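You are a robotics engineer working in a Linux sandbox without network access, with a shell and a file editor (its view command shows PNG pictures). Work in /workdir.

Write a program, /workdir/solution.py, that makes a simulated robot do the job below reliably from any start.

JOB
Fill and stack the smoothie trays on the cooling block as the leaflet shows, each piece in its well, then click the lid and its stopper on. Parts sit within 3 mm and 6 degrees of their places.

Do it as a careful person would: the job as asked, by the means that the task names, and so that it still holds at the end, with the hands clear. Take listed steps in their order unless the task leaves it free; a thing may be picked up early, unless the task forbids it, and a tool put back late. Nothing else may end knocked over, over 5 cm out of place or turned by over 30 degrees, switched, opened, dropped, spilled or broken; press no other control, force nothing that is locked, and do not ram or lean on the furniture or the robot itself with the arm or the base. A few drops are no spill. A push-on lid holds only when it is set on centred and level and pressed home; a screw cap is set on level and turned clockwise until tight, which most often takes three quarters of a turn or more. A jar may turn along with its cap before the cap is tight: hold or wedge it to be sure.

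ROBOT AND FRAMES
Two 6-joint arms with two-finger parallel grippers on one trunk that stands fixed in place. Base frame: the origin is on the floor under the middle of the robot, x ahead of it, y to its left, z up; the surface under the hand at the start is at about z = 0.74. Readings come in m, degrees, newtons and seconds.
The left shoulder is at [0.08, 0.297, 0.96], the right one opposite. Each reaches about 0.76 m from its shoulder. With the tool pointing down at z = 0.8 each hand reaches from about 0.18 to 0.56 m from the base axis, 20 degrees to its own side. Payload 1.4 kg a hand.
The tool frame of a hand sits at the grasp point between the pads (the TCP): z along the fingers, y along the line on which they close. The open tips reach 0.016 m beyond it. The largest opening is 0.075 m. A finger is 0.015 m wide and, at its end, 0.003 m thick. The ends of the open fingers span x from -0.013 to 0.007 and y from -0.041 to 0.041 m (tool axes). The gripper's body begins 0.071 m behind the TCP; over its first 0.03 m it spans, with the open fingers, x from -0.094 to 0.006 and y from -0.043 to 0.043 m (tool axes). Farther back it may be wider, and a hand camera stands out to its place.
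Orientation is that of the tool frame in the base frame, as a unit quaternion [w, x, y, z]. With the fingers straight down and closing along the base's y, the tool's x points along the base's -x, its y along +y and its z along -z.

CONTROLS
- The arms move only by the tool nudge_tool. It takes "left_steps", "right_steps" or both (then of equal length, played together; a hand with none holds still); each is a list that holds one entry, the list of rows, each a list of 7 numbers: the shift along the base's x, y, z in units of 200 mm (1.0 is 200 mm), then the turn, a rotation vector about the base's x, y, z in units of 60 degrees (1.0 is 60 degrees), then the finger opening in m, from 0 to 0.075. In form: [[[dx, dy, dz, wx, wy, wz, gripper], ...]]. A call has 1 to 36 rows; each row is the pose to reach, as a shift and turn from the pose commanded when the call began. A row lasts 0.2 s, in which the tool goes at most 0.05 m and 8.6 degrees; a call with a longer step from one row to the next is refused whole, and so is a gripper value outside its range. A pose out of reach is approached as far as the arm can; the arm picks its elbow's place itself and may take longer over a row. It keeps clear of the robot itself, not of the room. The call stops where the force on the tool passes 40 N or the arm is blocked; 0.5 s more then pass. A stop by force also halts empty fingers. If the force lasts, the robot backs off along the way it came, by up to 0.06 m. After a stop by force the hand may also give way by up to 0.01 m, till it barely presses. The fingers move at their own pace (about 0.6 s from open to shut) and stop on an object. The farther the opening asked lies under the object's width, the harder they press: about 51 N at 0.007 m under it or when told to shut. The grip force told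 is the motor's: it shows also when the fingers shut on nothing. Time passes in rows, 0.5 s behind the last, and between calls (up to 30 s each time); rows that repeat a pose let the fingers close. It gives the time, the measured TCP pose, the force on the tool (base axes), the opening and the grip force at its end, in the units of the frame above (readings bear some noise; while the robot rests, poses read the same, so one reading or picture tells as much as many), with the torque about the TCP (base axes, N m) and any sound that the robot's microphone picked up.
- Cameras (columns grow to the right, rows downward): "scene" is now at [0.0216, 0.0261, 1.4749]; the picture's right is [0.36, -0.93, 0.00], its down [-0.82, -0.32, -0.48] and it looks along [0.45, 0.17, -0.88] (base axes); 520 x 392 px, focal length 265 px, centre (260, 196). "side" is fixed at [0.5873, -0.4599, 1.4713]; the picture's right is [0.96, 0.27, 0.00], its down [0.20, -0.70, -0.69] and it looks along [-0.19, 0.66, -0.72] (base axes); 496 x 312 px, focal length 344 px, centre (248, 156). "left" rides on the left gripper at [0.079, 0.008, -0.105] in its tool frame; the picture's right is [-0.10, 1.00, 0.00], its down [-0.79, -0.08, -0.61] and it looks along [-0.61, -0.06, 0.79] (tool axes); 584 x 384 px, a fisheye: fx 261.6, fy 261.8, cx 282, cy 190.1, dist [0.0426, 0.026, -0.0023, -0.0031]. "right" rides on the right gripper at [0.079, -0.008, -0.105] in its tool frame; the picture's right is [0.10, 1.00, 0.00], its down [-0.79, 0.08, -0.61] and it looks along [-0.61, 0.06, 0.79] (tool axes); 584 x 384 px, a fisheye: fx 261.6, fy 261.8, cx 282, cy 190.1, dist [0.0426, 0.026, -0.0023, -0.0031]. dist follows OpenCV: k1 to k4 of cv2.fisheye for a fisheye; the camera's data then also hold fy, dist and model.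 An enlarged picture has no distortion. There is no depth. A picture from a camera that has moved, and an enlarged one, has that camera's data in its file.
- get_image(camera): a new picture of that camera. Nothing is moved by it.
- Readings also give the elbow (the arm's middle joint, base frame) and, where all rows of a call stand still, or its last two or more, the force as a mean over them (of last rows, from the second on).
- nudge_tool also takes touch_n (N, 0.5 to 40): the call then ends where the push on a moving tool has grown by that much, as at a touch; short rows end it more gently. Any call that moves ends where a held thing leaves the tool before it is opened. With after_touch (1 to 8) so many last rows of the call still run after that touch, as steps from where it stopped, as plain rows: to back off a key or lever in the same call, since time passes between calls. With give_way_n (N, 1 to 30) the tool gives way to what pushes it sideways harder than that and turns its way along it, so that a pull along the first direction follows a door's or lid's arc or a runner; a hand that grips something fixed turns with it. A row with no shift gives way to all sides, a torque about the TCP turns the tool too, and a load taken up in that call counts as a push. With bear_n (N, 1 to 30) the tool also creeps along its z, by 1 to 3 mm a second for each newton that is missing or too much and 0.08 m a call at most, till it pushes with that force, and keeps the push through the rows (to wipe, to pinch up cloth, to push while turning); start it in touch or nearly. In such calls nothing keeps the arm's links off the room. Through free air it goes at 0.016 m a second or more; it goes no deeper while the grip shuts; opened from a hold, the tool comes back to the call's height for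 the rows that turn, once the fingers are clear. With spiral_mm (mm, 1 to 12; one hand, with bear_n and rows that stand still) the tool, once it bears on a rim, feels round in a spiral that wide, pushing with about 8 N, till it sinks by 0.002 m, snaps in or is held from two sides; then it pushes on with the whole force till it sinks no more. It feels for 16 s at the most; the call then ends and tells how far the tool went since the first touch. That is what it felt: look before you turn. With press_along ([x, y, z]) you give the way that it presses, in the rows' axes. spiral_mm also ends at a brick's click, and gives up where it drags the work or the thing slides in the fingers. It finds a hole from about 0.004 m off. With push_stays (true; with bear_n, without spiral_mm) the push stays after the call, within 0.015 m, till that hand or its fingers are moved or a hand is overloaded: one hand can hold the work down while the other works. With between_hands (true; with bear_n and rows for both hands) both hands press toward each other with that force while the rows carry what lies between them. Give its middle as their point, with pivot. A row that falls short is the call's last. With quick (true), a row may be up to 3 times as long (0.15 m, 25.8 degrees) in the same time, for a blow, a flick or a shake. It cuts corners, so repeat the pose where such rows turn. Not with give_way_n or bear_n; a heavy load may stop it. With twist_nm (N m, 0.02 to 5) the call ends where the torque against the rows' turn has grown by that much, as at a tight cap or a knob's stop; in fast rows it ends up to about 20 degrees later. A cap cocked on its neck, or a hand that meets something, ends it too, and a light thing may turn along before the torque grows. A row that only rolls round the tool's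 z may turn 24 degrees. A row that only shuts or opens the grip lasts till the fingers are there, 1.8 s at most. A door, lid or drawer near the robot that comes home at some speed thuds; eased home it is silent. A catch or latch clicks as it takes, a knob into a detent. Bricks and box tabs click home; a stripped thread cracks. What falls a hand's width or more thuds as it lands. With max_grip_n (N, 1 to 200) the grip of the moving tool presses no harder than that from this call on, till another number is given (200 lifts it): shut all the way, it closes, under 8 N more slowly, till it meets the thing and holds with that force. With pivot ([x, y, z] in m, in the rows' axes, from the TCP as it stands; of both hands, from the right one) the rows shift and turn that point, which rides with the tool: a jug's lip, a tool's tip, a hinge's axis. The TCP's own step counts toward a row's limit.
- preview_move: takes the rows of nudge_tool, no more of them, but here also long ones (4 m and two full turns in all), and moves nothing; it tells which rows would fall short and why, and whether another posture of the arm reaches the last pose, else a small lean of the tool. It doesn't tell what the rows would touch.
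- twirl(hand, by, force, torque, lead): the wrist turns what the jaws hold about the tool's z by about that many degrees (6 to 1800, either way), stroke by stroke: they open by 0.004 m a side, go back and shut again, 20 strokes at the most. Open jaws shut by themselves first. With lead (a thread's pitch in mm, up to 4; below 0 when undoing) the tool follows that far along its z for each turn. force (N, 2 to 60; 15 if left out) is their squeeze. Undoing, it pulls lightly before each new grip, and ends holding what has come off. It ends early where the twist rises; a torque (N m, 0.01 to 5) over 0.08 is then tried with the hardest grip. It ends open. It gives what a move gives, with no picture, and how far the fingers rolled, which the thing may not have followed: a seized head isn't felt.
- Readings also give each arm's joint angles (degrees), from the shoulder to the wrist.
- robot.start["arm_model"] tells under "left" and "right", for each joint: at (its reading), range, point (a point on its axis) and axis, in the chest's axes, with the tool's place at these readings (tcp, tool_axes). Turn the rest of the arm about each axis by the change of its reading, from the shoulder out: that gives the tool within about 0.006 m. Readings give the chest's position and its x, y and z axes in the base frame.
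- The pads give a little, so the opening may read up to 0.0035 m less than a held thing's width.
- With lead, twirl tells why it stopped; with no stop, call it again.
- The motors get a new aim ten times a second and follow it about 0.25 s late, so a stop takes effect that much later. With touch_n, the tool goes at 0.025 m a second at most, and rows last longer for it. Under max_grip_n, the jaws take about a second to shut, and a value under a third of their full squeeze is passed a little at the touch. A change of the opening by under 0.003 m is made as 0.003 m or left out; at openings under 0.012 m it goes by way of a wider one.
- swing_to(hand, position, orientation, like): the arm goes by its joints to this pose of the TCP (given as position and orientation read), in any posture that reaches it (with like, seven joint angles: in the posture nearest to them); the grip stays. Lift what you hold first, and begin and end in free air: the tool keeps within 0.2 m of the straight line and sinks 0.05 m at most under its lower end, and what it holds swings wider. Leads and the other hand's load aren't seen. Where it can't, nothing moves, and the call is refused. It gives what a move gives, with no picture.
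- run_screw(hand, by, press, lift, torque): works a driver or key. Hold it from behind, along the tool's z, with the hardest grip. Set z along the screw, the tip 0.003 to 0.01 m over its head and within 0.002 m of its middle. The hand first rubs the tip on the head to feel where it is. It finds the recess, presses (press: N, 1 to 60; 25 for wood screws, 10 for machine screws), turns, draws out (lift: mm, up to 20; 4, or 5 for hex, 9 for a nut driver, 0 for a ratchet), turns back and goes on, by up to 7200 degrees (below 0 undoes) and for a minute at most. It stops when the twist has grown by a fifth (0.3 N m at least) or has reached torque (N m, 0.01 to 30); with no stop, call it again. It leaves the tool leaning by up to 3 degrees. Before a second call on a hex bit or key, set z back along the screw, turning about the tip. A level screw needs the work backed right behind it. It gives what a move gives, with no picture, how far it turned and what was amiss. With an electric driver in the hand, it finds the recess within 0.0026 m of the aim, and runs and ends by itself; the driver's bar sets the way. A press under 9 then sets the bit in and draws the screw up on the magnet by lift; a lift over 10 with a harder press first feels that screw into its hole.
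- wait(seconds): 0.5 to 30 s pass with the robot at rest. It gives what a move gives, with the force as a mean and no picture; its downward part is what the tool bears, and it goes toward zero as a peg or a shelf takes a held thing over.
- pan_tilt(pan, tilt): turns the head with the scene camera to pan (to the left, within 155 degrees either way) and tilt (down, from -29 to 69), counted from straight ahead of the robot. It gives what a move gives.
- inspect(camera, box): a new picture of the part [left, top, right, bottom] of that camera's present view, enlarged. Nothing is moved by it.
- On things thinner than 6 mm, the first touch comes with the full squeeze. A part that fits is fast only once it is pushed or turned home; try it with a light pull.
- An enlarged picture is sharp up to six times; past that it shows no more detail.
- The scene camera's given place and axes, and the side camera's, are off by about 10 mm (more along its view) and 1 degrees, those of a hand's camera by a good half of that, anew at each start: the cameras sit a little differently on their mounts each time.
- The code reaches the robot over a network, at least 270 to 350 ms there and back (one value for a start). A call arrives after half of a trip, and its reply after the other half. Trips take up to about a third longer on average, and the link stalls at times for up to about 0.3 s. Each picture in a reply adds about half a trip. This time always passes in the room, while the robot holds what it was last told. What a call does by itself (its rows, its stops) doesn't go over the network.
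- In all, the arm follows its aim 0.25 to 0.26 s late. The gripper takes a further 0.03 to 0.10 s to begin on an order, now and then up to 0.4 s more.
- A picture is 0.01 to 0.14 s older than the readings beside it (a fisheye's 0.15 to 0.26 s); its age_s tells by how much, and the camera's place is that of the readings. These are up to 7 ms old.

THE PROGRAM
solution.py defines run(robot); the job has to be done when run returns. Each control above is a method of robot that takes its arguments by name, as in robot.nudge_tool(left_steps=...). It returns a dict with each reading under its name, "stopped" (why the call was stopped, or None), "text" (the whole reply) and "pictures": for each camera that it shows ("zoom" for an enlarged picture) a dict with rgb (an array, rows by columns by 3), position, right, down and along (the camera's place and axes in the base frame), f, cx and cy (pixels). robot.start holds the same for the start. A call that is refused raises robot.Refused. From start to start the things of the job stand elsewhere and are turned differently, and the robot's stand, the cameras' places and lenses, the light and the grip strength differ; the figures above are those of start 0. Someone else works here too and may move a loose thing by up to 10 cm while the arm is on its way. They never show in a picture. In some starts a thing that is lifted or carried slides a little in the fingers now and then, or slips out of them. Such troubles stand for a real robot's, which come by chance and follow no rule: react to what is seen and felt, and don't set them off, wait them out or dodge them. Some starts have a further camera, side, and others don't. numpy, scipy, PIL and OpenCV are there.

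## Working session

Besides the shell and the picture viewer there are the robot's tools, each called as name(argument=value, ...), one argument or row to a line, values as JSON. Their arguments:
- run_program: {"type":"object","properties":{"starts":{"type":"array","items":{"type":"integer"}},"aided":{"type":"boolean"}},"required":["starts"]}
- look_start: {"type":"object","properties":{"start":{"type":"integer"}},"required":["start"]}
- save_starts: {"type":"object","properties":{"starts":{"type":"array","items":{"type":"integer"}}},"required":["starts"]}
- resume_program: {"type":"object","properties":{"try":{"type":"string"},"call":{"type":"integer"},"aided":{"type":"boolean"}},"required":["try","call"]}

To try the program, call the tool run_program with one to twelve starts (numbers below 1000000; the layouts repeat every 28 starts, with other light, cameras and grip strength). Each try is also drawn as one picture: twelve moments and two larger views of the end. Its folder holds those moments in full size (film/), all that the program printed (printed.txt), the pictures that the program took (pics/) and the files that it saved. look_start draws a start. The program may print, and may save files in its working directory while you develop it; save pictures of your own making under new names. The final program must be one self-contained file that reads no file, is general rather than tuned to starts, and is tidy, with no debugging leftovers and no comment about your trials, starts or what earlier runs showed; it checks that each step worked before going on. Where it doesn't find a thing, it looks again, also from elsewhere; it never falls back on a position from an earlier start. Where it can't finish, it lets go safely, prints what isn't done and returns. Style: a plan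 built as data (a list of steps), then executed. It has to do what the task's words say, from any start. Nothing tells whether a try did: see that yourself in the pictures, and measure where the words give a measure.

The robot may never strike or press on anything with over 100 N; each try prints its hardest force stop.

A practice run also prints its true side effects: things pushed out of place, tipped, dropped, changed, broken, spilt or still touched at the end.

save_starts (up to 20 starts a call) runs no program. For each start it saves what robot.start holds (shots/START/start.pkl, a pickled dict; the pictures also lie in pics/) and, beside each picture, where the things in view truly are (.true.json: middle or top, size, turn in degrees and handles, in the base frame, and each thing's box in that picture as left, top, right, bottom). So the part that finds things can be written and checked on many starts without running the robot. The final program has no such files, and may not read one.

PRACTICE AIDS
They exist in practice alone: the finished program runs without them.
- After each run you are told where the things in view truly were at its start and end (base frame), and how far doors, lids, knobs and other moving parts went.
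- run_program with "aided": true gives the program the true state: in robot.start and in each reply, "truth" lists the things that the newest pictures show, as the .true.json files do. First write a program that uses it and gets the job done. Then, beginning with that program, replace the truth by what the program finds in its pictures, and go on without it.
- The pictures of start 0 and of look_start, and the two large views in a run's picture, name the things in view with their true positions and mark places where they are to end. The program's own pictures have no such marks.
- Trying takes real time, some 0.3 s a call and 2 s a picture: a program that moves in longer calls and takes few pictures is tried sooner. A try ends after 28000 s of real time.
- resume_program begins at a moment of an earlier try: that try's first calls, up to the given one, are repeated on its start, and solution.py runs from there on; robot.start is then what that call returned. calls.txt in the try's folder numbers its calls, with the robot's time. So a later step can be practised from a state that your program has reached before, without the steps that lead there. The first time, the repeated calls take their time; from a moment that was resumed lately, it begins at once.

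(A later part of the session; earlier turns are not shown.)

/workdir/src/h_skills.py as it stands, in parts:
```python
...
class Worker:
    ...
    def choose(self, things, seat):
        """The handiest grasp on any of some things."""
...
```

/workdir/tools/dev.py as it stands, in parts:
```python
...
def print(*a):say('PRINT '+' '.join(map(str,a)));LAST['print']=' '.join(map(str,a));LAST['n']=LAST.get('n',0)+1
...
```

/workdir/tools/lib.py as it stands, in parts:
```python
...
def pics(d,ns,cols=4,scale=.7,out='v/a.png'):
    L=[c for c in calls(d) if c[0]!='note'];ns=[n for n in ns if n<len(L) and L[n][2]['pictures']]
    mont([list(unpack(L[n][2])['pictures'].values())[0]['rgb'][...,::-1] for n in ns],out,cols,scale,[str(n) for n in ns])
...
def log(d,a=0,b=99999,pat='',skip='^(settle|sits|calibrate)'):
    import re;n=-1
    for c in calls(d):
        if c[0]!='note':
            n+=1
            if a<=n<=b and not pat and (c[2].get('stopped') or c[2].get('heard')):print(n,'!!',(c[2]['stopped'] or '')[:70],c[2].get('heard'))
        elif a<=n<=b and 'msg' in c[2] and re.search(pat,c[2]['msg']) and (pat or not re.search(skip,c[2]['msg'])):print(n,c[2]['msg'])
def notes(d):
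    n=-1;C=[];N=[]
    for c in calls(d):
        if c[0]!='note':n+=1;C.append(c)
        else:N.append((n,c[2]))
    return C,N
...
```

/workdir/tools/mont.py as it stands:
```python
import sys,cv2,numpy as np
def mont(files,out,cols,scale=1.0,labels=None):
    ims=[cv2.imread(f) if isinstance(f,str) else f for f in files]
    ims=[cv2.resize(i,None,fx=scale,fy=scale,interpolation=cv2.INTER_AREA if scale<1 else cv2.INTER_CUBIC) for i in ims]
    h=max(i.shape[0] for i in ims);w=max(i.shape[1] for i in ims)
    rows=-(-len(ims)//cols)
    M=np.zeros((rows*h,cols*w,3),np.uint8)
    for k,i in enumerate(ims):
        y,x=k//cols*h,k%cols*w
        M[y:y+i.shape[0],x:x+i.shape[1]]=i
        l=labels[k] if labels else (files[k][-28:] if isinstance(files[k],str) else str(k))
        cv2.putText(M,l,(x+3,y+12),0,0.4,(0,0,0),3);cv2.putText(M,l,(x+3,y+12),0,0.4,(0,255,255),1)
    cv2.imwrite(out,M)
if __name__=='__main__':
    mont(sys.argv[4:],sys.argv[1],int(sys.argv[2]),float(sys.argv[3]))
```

```bash
cd /workdir && cat tools/t19.py && cat tools/lib.py | head -150 && cat tools/rec.py tools/dev.py
```

```text
from lib import *
from types import SimpleNamespace as NS
def world(st):
    room=object.__new__(Room);room.__dict__.update(st['room']);room.relays=st['room'].get('relays',st['room'].get('half_righted',[]));room.things=[Thing(*t) for t in st['things']];arms=[]
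    for side,v in zip(ARM_BASES,st['arms']):c=Calibration(ARM_BASES[side],v[2]);c.values=v[0];arms.append(NS(side=side,calibration=c))
    return room,arms
if __name__=='__main__':
 for d in sys.argv[1:]:
  C,N=notes(d)
  for n,k in N:
    if 'state' in k:st=k['state']
    if k.get('msg','').startswith('===') :s0=st
    if k.get('who')=='resting':last=k
    if (k.get('msg','').startswith('approach') or 'within reach' in k.get('msg','')) and 'tray' not in k['msg'].split(' at ')[0].split(':')[-1] and tilt_of(last['pose'])>TOPPLED:
        room,arms=world(s0);th=min(room.all(last['kind']),key=lambda t:norm(t.place-last['pose'][:3,3]));th.pose=room.top_up(last['pose']);out=''
        for it in range(4):
            g=min((best_grasp(a,Terrain(room,th),th,None) for a in arms),key=lambda g:g.cost);room.things.remove(th)
            P,c=relay_poses(g,room);c=c+pose_costs(g.arm,Terrain(room),P@g.hold,g.opening);p=P[c.argmin()]
            out+=f' {np.arccos(th.pose[2,2])/DEG:.0f} [{g.arm.side[0]} w{g.width*1e3:.0f} c{g.cost:.0f} l{tilt_of(g.pose)/DEG:.0f} -> ({p[0,3]:.2f},{p[1,3]:.2f}) c{c.min():.0f} l{tilt_of(p@g.hold)/DEG:.0f}]';th.pose=p;room.things.append(th)
            if tilt_of(p)<45*DEG:break
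        print(d[9:],n,th.kind,out,round(tilt_of(p)/DEG))
def at(d,n):
    C,N=notes(d);return (C,N,*world([k['state'] for m,k in N if 'state' in k and m<=n][-1]))
def lastpic(C,n,cam):return max(i for i in range(n+1) if C[i][0]=='inspect' and C[i][1]['camera']==cam)
def why(room,arms,th,top=6):
    import lib
    T=Terrain(room,th);taken,held,w,c=holds(th);P=th.pose@taken
    for a in arms:
        J=a.calibration.joints(P);m=joint_margin(J);ok=np.where(m>-3*DEG)[0];R=[]
        for i in ok:
            cr=T.crowding(P[i:i+1],hand_points(w[i]+GRIPS[th.kind].opening))[0]
            rd=transform(a.calibration.base@forward(J[i]),np.vstack([PALM,HAND_CAMERA]));op=(rd[:,::2]-[PLATE_EDGE,PLATE_TOP]).max(-1).min()
            R.append((cr+25*((.024-op).clip(0)/.016)**2+c[i]+10*(m[i]<0),cr,op*1e3,w[i]*1e3,c[i],tilt_of(P[i])/DEG,*J[i]/DEG))
        print(a.side,len(ok));print(np.array(sorted(R)[:top]).round(0))
def track(d,a,b,zmin=.8):
    C,N=notes(d);prev={}
    for n in range(a,min(b,len(C))):
        out=[]
        for i,t in enumerate(C[n][2].get('truth') or []):
            key=(i,t['name']);v=(*np.round(np.array(t['centre'])*1e3).astype(int).tolist(),int(t['yaw']),int(t['tilt']))
            if t['centre'][2]>zmin and prev.get(key)!=v and (key in prev or t['size'][0]>.1):out.append(f"{t['name'].split()[0][:4]}{i}{v}".replace(' ',''))
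            prev[key]=v
        if out:print(n,*out)
def grips(d,a,b):
    C,N=notes(d);out=[]
    for n in range(a,b+1):
        c=C[n]
        if c[0]=='nudge_tool':h='left' if 'left_steps' in c[1] else 'right';o=f"{c[1][h+'_steps'][0][-1][-1]*1e3:.1f}"
        elif c[0]=='swing_to':h=c[1]['hand'];o='SW'
        else:continue
        out.append(f"{n}:{o}>{c[2][h+'_finger_gap']*1e3:.1f}/{c[2][h+'_finger_force']}"+('!' if c[2]['stopped'] else ''))
    print(d[9:],*out)
def lastshut(d,n):
    C,N=notes(d);return max(m for m,k in N if m<=n and k.get('msg','').startswith('shut'))
import glob,pickle,sys,time,json
for _f in sorted(glob.glob('/workdir/src/[a-z]_*.py')): exec(compile(open(_f).read(),_f,'exec'))
from mont import mont
np.set_printoptions(precision=2,suppress=True,linewidth=190)
CAST=np.array([-.055,.04])
def draw(view,shape,pose,im=None,col=(255,255,255)):
    if im is None: im=view.rgb[...,::-1].clip(0,255).astype(np.uint8).copy()
    P,N=samples(view,shape,pose)
    for u in view.project(P):cv2.circle(im,tuple(np.round(u).astype(int)),0,col,-1)
    return im
def crop(im,uv,r,size=240):
    M=np.array([[1,0,r-uv[0]],[0,1,r-uv[1]]],float)*size/(2*r);return cv2.warpAffine(im,M,(size,size))
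def toolT(r,h):
    q=r[h+'_orientation'];return frame(r[h+'_position'],Rotation.from_quat([*q[1:],q[0]]).as_matrix())
def survey_logs():
    for f in sorted(glob.glob('/workdir/runs/007_*/log.pkl')):
        log=pickle.load(open(f,'rb'));Zs=[]
        for n,kw,r,c in log:
            if 'left_position' in r:last=r
            if n=='get_image':tr=r['truth']
            if n=='inspect':Zs.append((kw['camera'],r['pictures']['zoom'],r.get('aim'),last))
        yield f.split('start')[-1][:-8],log[0][2],tr,Zs
def edge_pixels(v,sh,pose,reach=.001):
    P,N=outline_samples(v,sh.solids,pose,.001) if not sh.edges else edge_samples(v,sh.edges,pose);u=v.project(P);ok=v.shows(u);u,N=u[ok],N[ok];sc=v.scale(pose[:3,3])
    o,w=edge_candidates(v,sh,u,N,reach*sc,np.clip(.0008*sc,1.5,3.5));w=w*np.exp(-.5*(o/(reach*sc))**2);i=w.argmax(1);k=np.arange(len(i));ok=w[k,i]>.4
    return (u+N*o[k,i][:,None])[ok]
def sdist(v,solids,pose,u):
    ds=[]
    for so in solids:
        px=v.project(transform(pose,so));h=px[cv2.convexHull(px.astype(np.float32),returnPoints=False)[:,0]];n=unit((np.roll(h,-1,0)-h)[:,::-1]*[1,-1])
        ds.append((u@n.T-(h*n).sum(1)).max(1))
    return np.min(ds,0)/v.scale(pose[:3,3])
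MD=np.r_[[1e3]*3,[1/DEG]*3]
def dif(a,b): return np.concatenate(difference(a,b))*MD
COLS=[(255,0,0),(0,160,0),(0,0,255),(0,0,0),(200,0,200),(0,160,255),(160,160,0)]
def plot(series,xr,yr,dx,dy,size=(420,280)):
    im=np.full((size[1],size[0],3),255,np.uint8);f=lambda x,y:(int((x-xr[0])/(xr[1]-xr[0])*size[0]),int((yr[1]-y)/(yr[1]-yr[0])*size[1]))
    for x in np.arange(np.ceil(xr[0]/dx),xr[1]/dx)*dx:cv2.line(im,f(x,yr[0]),f(x,yr[1]),(220 if x else 120,)*3)
    for y in np.arange(np.ceil(yr[0]/dy),yr[1]/dy)*dy:cv2.line(im,f(xr[0],y),f(xr[1],y),(220 if y else 120,)*3)
    for k,(xs,ys) in enumerate(series):
        for x,y in zip(xs,ys):cv2.circle(im,f(x,y),2,COLS[k%7],-1)
    return cv2.rectangle(im,(0,0),(size[0]-1,size[1]-1),0)
def bundle(solids,d,colour,items,fr,sd=3,its=4):
    """items: list of (view,pose); each view gets its own pose within fr. d in mm."""
    d=np.array(d,float);d0=d.copy();poses=[p for v,p in items]
    for it in range(its):
        sh=Shape(colour,.02,solids(d));F=[fit([v],sh,p,fr,.004) for v,p in items];poses=[f.pose for f in F];U=[edge_pixels(v,sh,p,.001) for (v,_),p in zip(items,poses)]
        for _ in range(3):
            H=np.eye(len(d))/sd**2;g=(d-d0)/sd**2;RR=[];back=[]
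            for (v,p0),p,u in zip(items,poses,U):
                r,J=derivative(lambda x:sdist(v,solids(d+x[6:]*1e3),moved(p,x[:3],x[3:6]),u)/.0002,np.zeros(6+len(d)),2e-5);J[:,6:]/=1e3;w=.3/(1+r*r)
                A=J.T@(J*w[:,None]);b=J.T@(w*r);A[:6,:6]+=np.diag(fr**-2);b[:6]+=dif(p,p0)/MD/fr**2;Ai=inv(A[:6,:6]);K=A[6:,:6]@Ai
                H=H+A[6:,6:]-K@A[:6,6:];g=g+b[6:]-K@b[:6];RR.append(r);back.append((Ai@b[:6],K.T))
            st=-np.linalg.solve(H,g);d=d+st;poses=[moved(p,*(-a-K@st).reshape(2,3)) for p,(a,K) in zip(poses,back)]
    E=np.array([dif(p,p0) for p,(v,p0) in zip(poses,items)]);print(colour,len(items),d,'res',(np.median(abs(np.concatenate(RR)))*.2).round(3),'sup',np.percentile([f.support for f in F],[10,50]),'shift',E.mean(0)[:3],E.std(0)[:3]);return d,poses
def calls(d):
    f=open((d if d[0]=='/' else '/workdir/runs/'+d)+'/calls.pkl','rb');L=[]
    while 1:
        try:L.append(pickle.load(f))
        except Exception:return L
def unpack(r):
    r=dict(r);r['pictures']={k:{**p,'rgb':cv2.imdecode(p['rgb'],1)} for k,p in r.get('pictures',{}).items()};return r
class Replay:
    def __init__(s,L):s.L=[c for c in L if c[0]!='note'];s.start=unpack(s.L[0][2]);s.i=0
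    def __getattr__(s,n):
        def f(**k):
            s.i+=1
            while s.L[s.i][0]!=n or s.L[s.i][1].get('camera')!=k.get('camera'):s.i+=1
            return unpack(s.L[s.i][2])
        return f
def qof(r,h):
    a=r[h+'_joint angles'];m=1 if h=='left' else -1;return np.array([-m*a[0],a[1],a[3],a[4],m*(a[5]-90),-m*a[6]])
def show(d,a=0,b=9999):
    n=-1
    for c in calls(d):
        if c[0]=='note':
            if a<=n<=b and 'msg' in c[2]:print('   #',c[2]['msg'])
            continue
        n+=1
        if not a<=n<=b:continue
        if c[0]=='nudge_tool':
            h='left' if 'left_steps' in c[1] else 'right';r=c[2];rows=np.array(c[1][h+'_steps'][0]);f=lambda v,k=1:' '.join(f'{x:.{k}f}' for x in v)
            print(n,h[0],len(rows),'d',f(rows[-1,:3]*200),'| p',f(np.array(r[h+'_position'])*1e3),'| q',f(qof(r,h)),'| F',f(r[h+'_contact_force'],0),'| g',round(r[h+'_finger_gap']*1e3,1),r[h+'_finger_force'],r['stopped'] or '',r.get('sound',''))
        else:print(n,c[0],c[1].get('camera',''))
def pics(d,ns,cols=4,scale=.7,out='v/a.png'):
    L=[c for c in calls(d) if c[0]!='note'];ns=[n for n in ns if n<len(L) and L[n][2]['pictures']]
    mont([list(unpack(L[n][2])['pictures'].values())[0]['rgb'][...,::-1] for n in ns],out,cols,scale,[str(n) for n in ns])
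def lags(d,h='left',a=0,b=9999):
    B=frame(ARM_BASES[h]);out=[];C=np.eye(4)
    for n,c in enumerate([c for c in calls(d) if c[0]!='note']):
        if c[0]=='swing_to' and c[1]['hand']==h:o=c[1]['orientation'];C=frame(c[1]['position'],Rotation.from_quat([*o[1:],o[0]]).as_matrix());row=np.zeros(6);k=0
        elif c[0]=='nudge_tool' and h+'_steps' in c[1]:row=np.array(c[1][h+'_steps'][0][-1]);C=moved(C,row[:3]*.2,row[3:6]*60*DEG);k=len(c[1][h+'_steps'][0])
        else:continue
        if a<=n<=b:out.append((n,k,row[:3]*200,inverse(inv(B)@C)/DEG-qof(c[2],h),dif(C,toolT(c[2],h)),c[2]))
    return out
def log(d,a=0,b=99999,pat='',skip='^(settle|sits|calibrate)'):
    import re;n=-1
    for c in calls(d):
        if c[0]!='note':
            n+=1
            if a<=n<=b and not pat and (c[2].get('stopped') or c[2].get('heard')):print(n,'!!',(c[2]['stopped'] or '')[:70],c[2].get('heard'))
        elif a<=n<=b and 'msg' in c[2] and re.search(pat,c[2]['msg']) and (pat or not re.search(skip,c[2]['msg'])):print(n,c[2]['msg'])
def notes(d):
    n=-1;C=[];N=[]
    for c in calls(d):
        if c[0]!='note':n+=1;C.append(c)
        else:N.append((n,c[2]))
    return C,N
def viewof(C,n,pose,cast):return View(unpack(C[n][2])['pictures']['zoom'],pose,cast)
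SH={s.colour:s for k,s in SHAPES.items() if k!='stopper'}
def fitpic(C,n,k,size=None):
    v=viewof(C,n,*k['view']);sh=SHAPES[k['kind']] if 'kind' in k else SH[k['colour']];im=draw(v,sh,k['pose'],draw(v,sh,k['start'],col=(255,0,0)));return im
def fitpics(sel,cols=4,scale=.6):
    ims=[];lab=[]
    for d,ns in sel.items():
        C,N=notes(d)
        for n,k in N:
            if n in ns and 'view' in k:ims.append(fitpic(C,n,k));lab.append(f"{d[9:]}:{n} {k['sup']:.2f}")
    mont(ims,'v/a.png',cols,scale,lab)
def moves(d,thr=.004):
    """truth changes of things that are far from both TCPs or not held"""
    C,N=notes(d);prev=None;out=[]
    for n,c in enumerate(C):
        r=c[2]
        if 'left_position' in r:last=r
        t=r.get('truth')
        if not t:continue
        if prev and len(prev)==len(t):
            for a,b in zip(prev,t):
                dd=norm(np.subtract(a['centre'],b['centre']))
                held=any(l[h+'_finger_force']>1.5 and norm(np.subtract(l[h+'_position'],x['centre']))<b['size'][0] for h in('left','right') for l,x in((last,b),))
                if a['name']==b['name'] and dd>thr and not held:out.append(f"{n} t={last['time_s']:.0f} {b['name']} {a['centre']}->{b['centre']} tilt {b['tilt']}")
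        prev=t
    return out
def head(d,k=75):
    f=open(f'runs/{d}/calls.pkl','rb');C=[];N=[]
    while len(C)<k:
        try:c=pickle.load(f)
        except EOFError:break
        (N.append((len(C)-1,c[2])) if c[0]=='note' else C.append(c))
    return C,N
np.set_printoptions(linewidth=200,suppress=True)

import pickle,time,traceback
def _pack(r):
    r=dict(r);r['pictures']={k:{**p,'rgb':cv2.imencode('.png',p['rgb'])[1]} for k,p in r.get('pictures',{}).items()};return r
class Rec:
    def __init__(s,robot):s.r=robot;s.start=robot.start;s.Refused=robot.Refused;s.f=open('calls.pkl','wb');s.n=0;pickle.dump(('start',{},_pack(robot.start)),s.f);Rec.me=s
    def note(s,tag,**k):pickle.dump(('note',tag,k),s.f);s.f.flush()
    def __getattr__(s,n):
        def f(**k):
            r=getattr(s.r,n)(**k);s.n+=1;pickle.dump((n,k,_pack(r)),s.f);s.f.flush();return r
        return f

# ---- development tracing (never part of the final file)
import sys as _sys
_MD=np.r_[[1e3]*3,[1/DEG]*3]
def _f(v,k=1):return '['+' '.join(f'{x:.{k}f}' for x in np.ravel(v))+']'
def _d(a,b):return _f(np.concatenate(difference(a,b))*_MD)
def _p(p):return f'{_f(p[:3,3]*1e3)} yaw {yaw_of(p)/DEG:.0f} tilt {np.arccos(np.clip(p[2,2],-1,1))/DEG:.1f}'
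def say(msg,**k):Rec.me.note('log',msg=msg,cpu=time.process_time(),**k)
def _wrap(cls,name,after=None,before=None):
    f=getattr(cls,name)
    def g(s,*a,**k):
        b=before(s,*a,**k) if before else None
        r=f(s,*a,**k)
        if after:after(s,r,b,*a,**k)
        return r
    setattr(cls,name,g)
_fit=fit;LAST={}
def fit(views,shape,start,*a,**k):
    r=_fit(views,shape,start,*a,**k);who=_sys._getframe(1).f_code.co_name;LAST[who]=(r,start)
    if who in('sight','check_hold','watch_hold','nest','calibrate','sight_hole'):say(f'{who} {shape.colour} sup {r.support:.2f} d {_d(r.pose,start)}',who=who,view=(views[0].pose,views[0].cast),start=start,pose=r.pose,colour=shape.colour,sup=r.support)
    return r
_rp=resting_pose
def resting_pose(views,thing,floors,*a,**k):
    r=_rp(views,thing,floors,*a,**k);say(f'resting {thing.kind} sup {r.support:.2f} {_p(r.pose)} floors {_f(floors,3)}',who='resting',views=[(v.pose,v.cast,v.n) for v in views],start=thing.pose.copy(),pose=r.pose,kind=thing.kind,floors=floors,sup=r.support);return r
_wrap(Camera,'enlarge',lambda s,r,b,*a:setattr(r,'n',Rec.me.n))
def state(w):
    r=w.room;g=w.held
    return dict(arms=[(a.calibration.values,a.calibration.covariance,a.calibration.mount,a.camera.cast,a.aim,a.links,a.opening) for a in w.arms],room={k:v for k,v in r.__dict__.items() if k in('stacked','board','table_edge','misalignment','head','relays')},cast=r.camera.cast,things=[(t.kind,t.pose,t.support) for t in r.things],clicked=w.clicked,step=w.step and tuple(w.step),held=g and (g.arm.side,g.thing.kind,g.thing.pose,g.pose,g.hold,g.width,g.direct))
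def _survey(w,r,b):say('survey '+'/'.join(k[0] for k in w.room.stacked)+' '+' '.join(f'{k[:3]}{len(w.room.all(k))}' for k in BODIES if w.room.all(k)),state=state(w),who='survey',stack_view=w.room.stack_view.n)
_wrap(Worker,'survey',_survey)
_wrap(Worker,'attempt',before=lambda w,plan,todo:say(f'=== {describe(todo[0])}',state=state(w),step=tuple(todo[0])))
def _g(g):return f'{g.arm.side} {g.thing.kind} at {_p(g.thing.pose)} cost {g.cost:.1f} w {g.width} lean {tilt_of(g.pose)/DEG:.0f} direct {g.direct}'
_wrap(Worker,'choose',lambda w,g,b,*a:say('choose '+_g(g)))
_wrap(Worker,'approach',lambda w,g,b,*a:say('approach '+_g(g)))
_wrap(Worker,'carry',lambda w,r,b,*a:say(f'carried to {_p(r)} lean {tilt_of(r@w.held.hold)/DEG:.0f}',state=state(w),goal=r))
_wrap(Worker,'lower',lambda w,r,b,goal,h,*a,**k:say(f'lowered h {h*1e3:.1f} miss {r*1e3:.1f} off {_d(w.held.arm.tool@inv(w.held.hold),goal)}',state=state(w),goal=goal))
_wrap(Arm,'settle',lambda s,r,b,t,p,tol,*a,**k:say(f'settle {Rec.me.n-b} calls miss {r*1e3:.1f}/{tol*1e3:.1f} off {_d(s.tool@frame(p),t@frame(p))}',who='settle',calls=Rec.me.n-b,miss=r,tol=tol),lambda *a,**k:Rec.me.n)
_wrap(Arm,'shut',lambda s,r,b,*a:say(f'shut gap {s.gap*1e3:.1f} force {s.grip_force}'))
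_n=nested
def nested(t,b):r=_n(t,b);say(f'nested {r} {t.kind} d {_d(t.pose,b.pose@frame(RISE[t.kind]*Z))}');return r
_wrap(Arm,'press',lambda s,r,b,*a:say(f'press {s.clicked} calls {Rec.me.n-b}'),lambda *a:Rec.me.n)
def _sits(s,r,b,kind,seat,*a):
    f=LAST.pop('fits',None)
    if f:say(f'sits {kind} {r} sup {f[0].support:.2f} d {_d(f[0].pose,seat)}',who='sits',kind=kind,seat=seat,pose=f[0].pose,sup=f[0].support,ok=r,quiet=1)
_wrap(Room,'sits',_sits)
_print=print
def print(*a):say('PRINT '+' '.join(map(str,a)));LAST['print']=' '.join(map(str,a));LAST['n']=LAST.get('n',0)+1
def restore(robot,d,call):
    """Rebuild a Worker from the last state note at or before a call of an earlier try."""
    f=open(f'/workdir/runs/{d}/calls.pkl','rb');n=-1;first=None
    while n<=call:
        try:c=pickle.load(f)
        except EOFError:break
        first=first or c[2]
        if c[0]!='note':n+=1
        elif 'state' in c[2]:note=c[2]
    st=note['state'];robot.start=dict(robot.start,pictures={k:{**p,'rgb':cv2.imdecode(p['rgb'],1)} for k,p in first['pictures'].items()})
    w=Worker(robot);w.ready=True;w.step=st.get('step') and Step(*st['step']);w.clicked=st['clicked'];w.room.__dict__.update(st['room']);w.room.camera.cast=st['cast'];w.room.things=[Thing(*t) for t in st['things']]
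    for a,v in zip(w.arms,st['arms']):a.calibration.values,a.calibration.covariance,a.calibration.mount,a.camera.cast,a.aim,a.links,a.opening=v;a.anchored=True
    if st['held']:side,kind,tp,*rest=st['held'];w.held=Grasp(0,w.arms[side=='right'],Thing(kind,tp),*rest)
    return w,note
_run=run
def run(robot):
    robot=Rec(robot)
    try:(globals().get('experiment') or _run)(robot)
    except Exception:print(traceback.format_exc()[-900:])
    _print('cpu',round(time.process_time()),'prints',LAST.get('n'),LAST.get('print','')[:70])
_wrap(Arm,'push',lambda s,r,b,j,p,F:say(f'push {_f(F)} moved {_d(s.tool@frame(p),b@frame(p))}'),lambda s,*a:s.tool)
```

```bash
cd /workdir && ls && ls tries | tail -30 && cat tools/grade.py
```

```text
pics
runs
shots
solution.py
src
start0
states.pkl
tools
v
from lib import *
import re,os
def grade(d,verbose=True):
    C,N=notes(d);M=[(n,k['msg']) for n,k in N if 'msg' in k];seen={};fl={}
    for c in C:
        T=c[2].get('truth') or []
        for t in T:
            if t['size'][0]>.15 or 'stopper' in t['name']:fl[t['name'].split()[0] if 'lid' not in t['name'] else 'lid']=t
        for tr in TRAYS:
            t=[t for t in T if t['name'].startswith(tr.split()[0])]
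            if not t:continue
            P=level(t[0]['centre'],t[0]['yaw']*DEG)
            for wl,kind in FILLINGS[tr].items():
                for p in T:
                    l=transform(inv(P),p['centre'])-[*WELLS[wl],-.001 if kind=='banana' else -.003]
                    if kind in p['name'] and norm(l)<.012:seen[tr,wl]=(norm(l)*1e3,abs((p['yaw']-t[0]['yaw']+90)%180-90)*(kind not in ROUND),min(p['tilt'],180-p['tilt']))
    S=np.array(list(seen.values())).reshape(-1,3);last=[c[2] for c in C if 'time_s' in c[2]][-1]
    ch=['cooling','yellow','green','pink','lid','vent'];rel=' '.join(''.join(f'{v:+.0f}' for v in (np.subtract(fl[b]['centre'],fl[a]['centre'])*1e3-[0,0,z])) for a,b,z in zip(ch,ch[1:],(28,31,31,25,16)) if a in fl and b in fl)
    V={}
    for n,k in N:
        if k.get('who')=='sits':V[tuple((k['seat'][:3,3]/.02).round())]=dif(k['pose'],k['seat'])*[1,1,1,0,0,k['kind'] not in ROUND]
    V=np.array(list(V.values())).reshape(-1,6)
    print(f"{d} calls {len(C)} t {last['time_s']:.0f} snaps {sum('snap' in str(c[2].get('heard')) for c in C)} thuds {[n for n,c in enumerate(C) if 'thud' in str(c[2].get('heard'))]}"+(f" | true {len(S)} off {np.median(S[:,0]):.1f}/{S[:,0].max():.1f} yaw {S[:,1].max():.0f} tilt {S[:,2].max():.0f} | {rel}" if len(S) else '')+(f" | seen {norm(V[:,:3],axis=1).max():.1f}mm {abs(V[:,5]).max():.1f}deg" if len(V) else ''))
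    P=[(n,m[6:]) for n,m in M if m.startswith('PRINT')];prev=None
    for n,m in P:
        m=re.sub(r'the (left|right) arm did not get there: stopped in row \d+ |; the commanded pose.*|the | tray| in the','',m)
        m=m[:90] if 'Traceback' not in m and 'File' not in m else m[-400:]
        if verbose:print(f'\n    {n} {m}' if m!=prev and prev else f'    {n} {m}' if not prev else f' ,{n}',end='')
        prev=m
    print()
if __name__=='__main__':
    for r in sys.argv[1:]:
        for d in sorted(glob.glob(f'runs/{r}*'),key=lambda s:int(s.split('start')[1])):os.system(f'rm -rf {d}/pics');grade(d[5:])ls: cannot access 'tries': No such file or directory
```

```bash
cd /workdir && ls runs | tail -40 | tr '\n' ' '; df -h . | tail -1; tools/r tools/grade.py 039 | cut -c1-170
```

```text
029_start17 029_start4 029_start6 029_start9 030_start119 030_start4 031_start11 031_start15 031_start4 032_start11 032_start14 032_start15 032_start16 032_start17 032_start19 032_start20 032_start22 032_start27 032_start4 032_start6 032_start9 033_start14 033_start6 034_start16 035_start14 036_start14 037_start6 038_start25 039_start148 039_start149 039_start151 039_start153 039_start155 039_start158 039_start161 039_start162 039_start163 039_start164 039_start165 039_start167 /dev/vda        252G   11G   71G  13% /
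039_start148 calls 823 t 1578 snaps 2 thuds [] | true 12 off 1.2/1.8 yaw 1 tilt 0 | +0+1+0 -1+0-0 -1+1+0 | seen 2.2mm 5.0deg
    822 All steps are done.
039_start149 calls 1044 t 1968 snaps 2 thuds [] | true 12 off 1.2/2.1 yaw 1 tilt 0 | -1+0+0 +0+0-0 +0+0+0 | seen 2.2mm 2.6deg
    1043 All steps are done.
039_start151 calls 1166 t 2238 snaps 2 thuds [] | true 12 off 1.3/2.7 yaw 2 tilt 0 | +0+1+0 -1+0-0 +0+1+0 | seen 2.1mm 4.7deg
    1047 lid on pink: lid did not click
    1090 stopper on lid: fingers did not get round stopper
    1165 All steps are done.
039_start153 calls 961 t 1934 snaps 0 thuds [] | true 9 off 1.1/2.2 yaw 1 tilt 0 | -1+1+0 -1+0-0 +0+1+0 | seen 1.8mm 6.6deg
    593 date pink (long 2): date is not hand as it should be
    953 date pink (long 2): no date is within reach
    960 Not done: date pink (long 2); banana pink (middle); apricot pink (round 1); apricot pink (
039_start155 calls 960 t 1838 snaps 0 thuds [] | true 8 off 1.2/1.8 yaw 0 tilt 0 | +0-1+0 -1-1-0 +0-1+0 | seen 1.7mm 0.7deg
    142 date yellow (long 2): date is not hand as it should be
    750 date pink (long 1): fingers did not get round date ,772
    792 date pink (long 1): (right hand): held thing left tool
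    849 date pink (long 1): fingers did not get round date
    862 date pink (long 1): date is no longer where it was
    884 date pink (long 1): date is not hand as it should be
    898 date pink (long 1): date is no longer where it was
    923 date pink (long 1): date is not hand as it should be ,950
    959 Not done: date pink (long 1); date pink (long 2); banana pink (middle); apricot pink (roun
039_start158 calls 1151 t 2061 snaps 1 thuds [] | true 12 off 0.6/1.8 yaw 1 tilt 0 | +1+1+0 +1+0-0 +0+0+0 | seen 3.1mm 1.7deg
    146 date yellow (long 2): (right hand): held thing left tool ,162 ,179
    980 lid on pink: lid did not click ,1005
    1081 stopper on lid: (left hand): held thing left tool
    1090 stopper on lid: no stopper is within reach ,1095 ,1100 ,1105 ,1110 ,1115 ,1120 ,1125 ,1130 ,1135 ,1140 ,1145
    1150 Not done: stopper on lid
039_start161 calls 2251 t 3913 snaps 0 thuds [] | true 8 off 1.0/1.4 yaw 0 tilt 0 | -1+1+0 +0+0-0 -1+1+0 | seen 1.9mm 1.8deg
    790 date pink (long 2): no date is in sight ,904 ,1015 ,1129 ,1234 ,1339 ,1452 ,1565 ,1679 ,1793 ,1907 ,2016 ,2130 ,2242
    2250 Not done: date pink (long 2); banana pink (middle); apricot pink (round 1); apricot pink (
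039_start162 calls 1244 t 2474 snaps 0 thuds [] | true 9 off 0.5/1.0 yaw 0 tilt 0 | +0+1+0 +0+1-0 +1+0+0 | seen 1.1mm 0.9deg
    441 banana green (round 1): banana is not hand as it should be
    534 banana green (round 2): fingers did not close on banana
    548 banana green (round 2): banana does not look as it did
    575 banana green (round 2): banana is not hand as it should be
    662 banana green (round 2): fingers did not get round banana
    947 banana pink (middle): fingers did not get round banana
    978 banana pink (middle): (left hand): held thing left tool
    1012 banana pink (middle): fingers did not get round banana ,1032 ,1111 ,1131 ,1151
    1211 banana pink (middle): (left hand): arm was blocked (hand on something outside)
    1215 banana pink (middle): (left hand): held thing left tool
    1236 banana pink (middle): fingers did not get round banana
    1243 Not done: banana pink (middle); apricot pink (round 1); apricot pink (round 2); lid on pin
039_start163 calls 1795 t 3316 snaps 0 thuds [] | true 9 off 0.8/3.4 yaw 1 tilt 1 | +0+0+0 -1+1-0 -1-1+0 | seen 2.3mm 4.8deg
    206 banana yellow (round 1): banana is not hand as it should be
    363 green on yellow: fingers did not get round green
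    608 banana green (round 1): (left hand): held thing left tool
    812 date pink (long 1): date is not hand as it should be
    951 date pink (long 2): date is not hand as it should be
    1002 date pink (long 2): no date is within reach
    1024 date pink (long 2): date is not hand as it should be ,1042
    1157 date pink (long 2): no date is in sight ,1262 ,1367 ,1472 ,1577 ,1682 ,1787
    1794 Not done: date pink (long 2); banana pink (middle); apricot pink (round 1); apricot pink (
039_start164 calls 1056 t 1998 snaps 2 thuds [] | true 12 off 1.1/1.9 yaw 2 tilt 0 | +0+0+0 -1+1-0 +0+1+0 | seen 3.1mm 5.4deg
    350 nut green (long 1): nut is no longer where it was ,365
    1055 All steps are done.
039_start165 calls 2221 t 3946 snaps 0 thuds [] | true 9 off 1.0/2.0 yaw 1 tilt 0 | -1+0+0 +0+0-0 +0+0+0 | seen 1.9mm 1.8deg
    100 date yellow (long 1): (left hand): held thing left tool
    236 banana yellow (round 1): (left hand): held thing left tool
    836 date pink (long 2): no date is in sight ,941 ,1047 ,1153 ,1259 ,1365 ,1471 ,1577 ,1683 ,1789 ,1895 ,2001 ,2107 ,2213
    2220 Not done: date pink (long 2); banana pink (middle); apricot pink (round 1); apricot pink (
039_start167 calls 1272 t 2477 snaps 0 thuds [] | true 10 off 1.1/2.8 yaw 2 tilt 0 | -1+0+0 -1+1-0 +0+0+0 | seen 2.1mm 1.5deg
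    150 date yellow (long 1): date is not hand as it should be
    169 date yellow (long 1): date is no longer where it was ,186 ,203
    390 date yellow (long 2): fingers did not get round date
    838 banana green (round 1): (left hand): held thing left tool
    1015 date pink (long 1): fingers did not get round date
    1045 date pink (long 1): date is not hand as it should be ,1089
    1220 date pink (long 1): date does not look as it did ,1231 ,1242 ,1253 ,1264
    1271 Not done: date pink (long 1); date pink (long 2); banana pink (middle); apricot pink (roun
```

```bash
cd /workdir && tools/r <<'E'
from t19 import *
d='039_start161'
C,N=notes(d)
print([(t['name'],np.round(t['centre'],3).tolist(),t['yaw'],t['tilt']) for t in C[0][2]['truth'] if 'date' in t['name']])
log(d,0,700,pat='^(survey|choose.*date|===.*date)')
print([(n,C[n][0],C[n][1].get('camera'),C[n][1].get('box')) for n in range(670,690)])
E
```

```text
[('large date', [0.447, -0.078, 0.758], -59.0, 0), ('large date', [0.263, -0.098, 0.749], 96.0, 116)]
29 survey b ban6 apr3 dat3 nut2 sto12 yel1 gre1 pin1 blo1 lid1 hol1
54 survey b ban6 apr3 dat3 nut2 sto12 yel1 gre1 pin1 blo1 lid1 hol1
90 survey b/y ban6 apr3 dat3 nut2 sto11 yel1 gre1 pin1 lid1 hol1
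90 === date in the yellow tray (long 1)
90 choose left date at [434.1 27.8 758.0] yaw -168 tilt 0.0 cost 1.2 w 0.02 lean 8 direct True
129 survey b/y ban6 apr3 dat3 nut2 sto12 yel1 gre1 pin1 lid1 hol1
129 === date in the yellow tray (long 2)
129 choose left date at [444.2 -83.2 761.3] yaw 123 tilt 0.0 cost 2.9 w 0.02 lean 23 direct True
160 survey b/y ban6 apr3 dat3 nut2 sto12 yel1 gre1 pin1 lid1 hol1
161 === date in the yellow tray (long 2)
161 choose left date at [489.1 124.3 781.5] yaw 94 tilt 0.0 cost 2.0 w 0.02 lean 7 direct True
203 survey b/y ban6 apr3 dat3 nut2 sto12 yel1 gre1 pin1 lid1 hol1
248 survey b/y ban6 apr3 dat3 nut2 sto12 yel1 gre1 pin1 lid1 hol1
284 survey b/y ban6 apr3 dat3 nut2 sto12 yel1 gre1 pin1 lid1 hol1
322 survey b/y ban6 apr3 dat3 nut2 sto12 yel1 gre1 pin1 lid1 hol1
359 survey b/y/g ban3 apr3 dat1 nut2 sto12 gre1 pin1 lid1 hol1
385 survey b/y/g ban3 apr3 dat1 nut2 sto12 gre1 pin1 lid1 hol1
421 survey b/y/g ban3 apr3 dat1 nut2 sto12 gre1 pin1 lid1 hol1
446 survey b/y/g ban3 apr3 dat1 nut2 sto12 gre1 pin1 lid1 hol1
478 survey b/y/g ban3 apr3 dat1 nut2 sto12 gre1 pin1 lid1 hol1
516 survey b/y/g ban3 apr3 dat1 nut2 sto12 gre1 pin1 lid1 hol1
550 survey b/y/g ban3 apr3 dat1 nut2 sto12 gre1 pin1 lid1 hol1
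590 survey b/y/g ban3 apr3 dat1 nut2 sto12 gre1 pin1 lid1 hol1
626 survey b/y/g/p ban1 apr2 dat1 sto12 pin1 lid1 hol1
626 === date in the pink tray (long 1)
626 choose right date at [520.5 -218.9 753.0] yaw 129 tilt 0.0 cost 10.7 w 0.04 lean 24 direct False
652 survey b/y/g/p ban1 apr2 dat1 sto12 pin1 lid1 hol1
652 === date in the pink tray (long 1)
652 choose left date at [370.2 -17.1 758.0] yaw 150 tilt 0.0 cost 1.9 w 0.02 lean 15 direct True
684 survey b/y/g/p ban1 apr2 dat1 sto12 pin1 lid1 hol1
684 === date in the pink tray (long 2)
[(670, 'inspect', 'left', [104, 4, 480, 380]), (671, 'inspect', 'left', [223, 88, 366, 231]), (672, 'nudge_tool', None, None), (673, 'inspect', 'left', [104, 4, 480, 380]), (674, 'inspect', 'left', [223, 88, 366, 231]), (675, 'nudge_tool', None, None), (676, 'nudge_tool', None, None), (677, 'nudge_tool', None, None), (678, 'inspect', 'scene', [39, 47, 455, 361]), (679, 'inspect', 'scene', [210, 139, 300, 206]), (680, 'inspect', 'scene', [248, 189, 408, 310]), (681, 'inspect', 'scene', [272, 143, 405, 243]), (682, 'inspect', 'scene', [399, 139, 485, 204]), (683, 'inspect', 'scene', [362, 133, 448, 198]), (684, 'inspect', 'scene', [212, 142, 298, 207]), (685, 'pan_tilt', None, None), (686, 'get_image', 'scene', None), (687, 'inspect', 'scene', [0, 30, 220, 196]), (688, 'inspect', 'scene', [0, 180, 220, 346]), (689, 'inspect', 'scene', [150, 30, 370, 196])]
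```

```bash
cd /workdir && tools/r <<'E'
from t19 import *
pics('039_start161',[678,680,681,682],2,.9)
E
```

```text
(no output)
```

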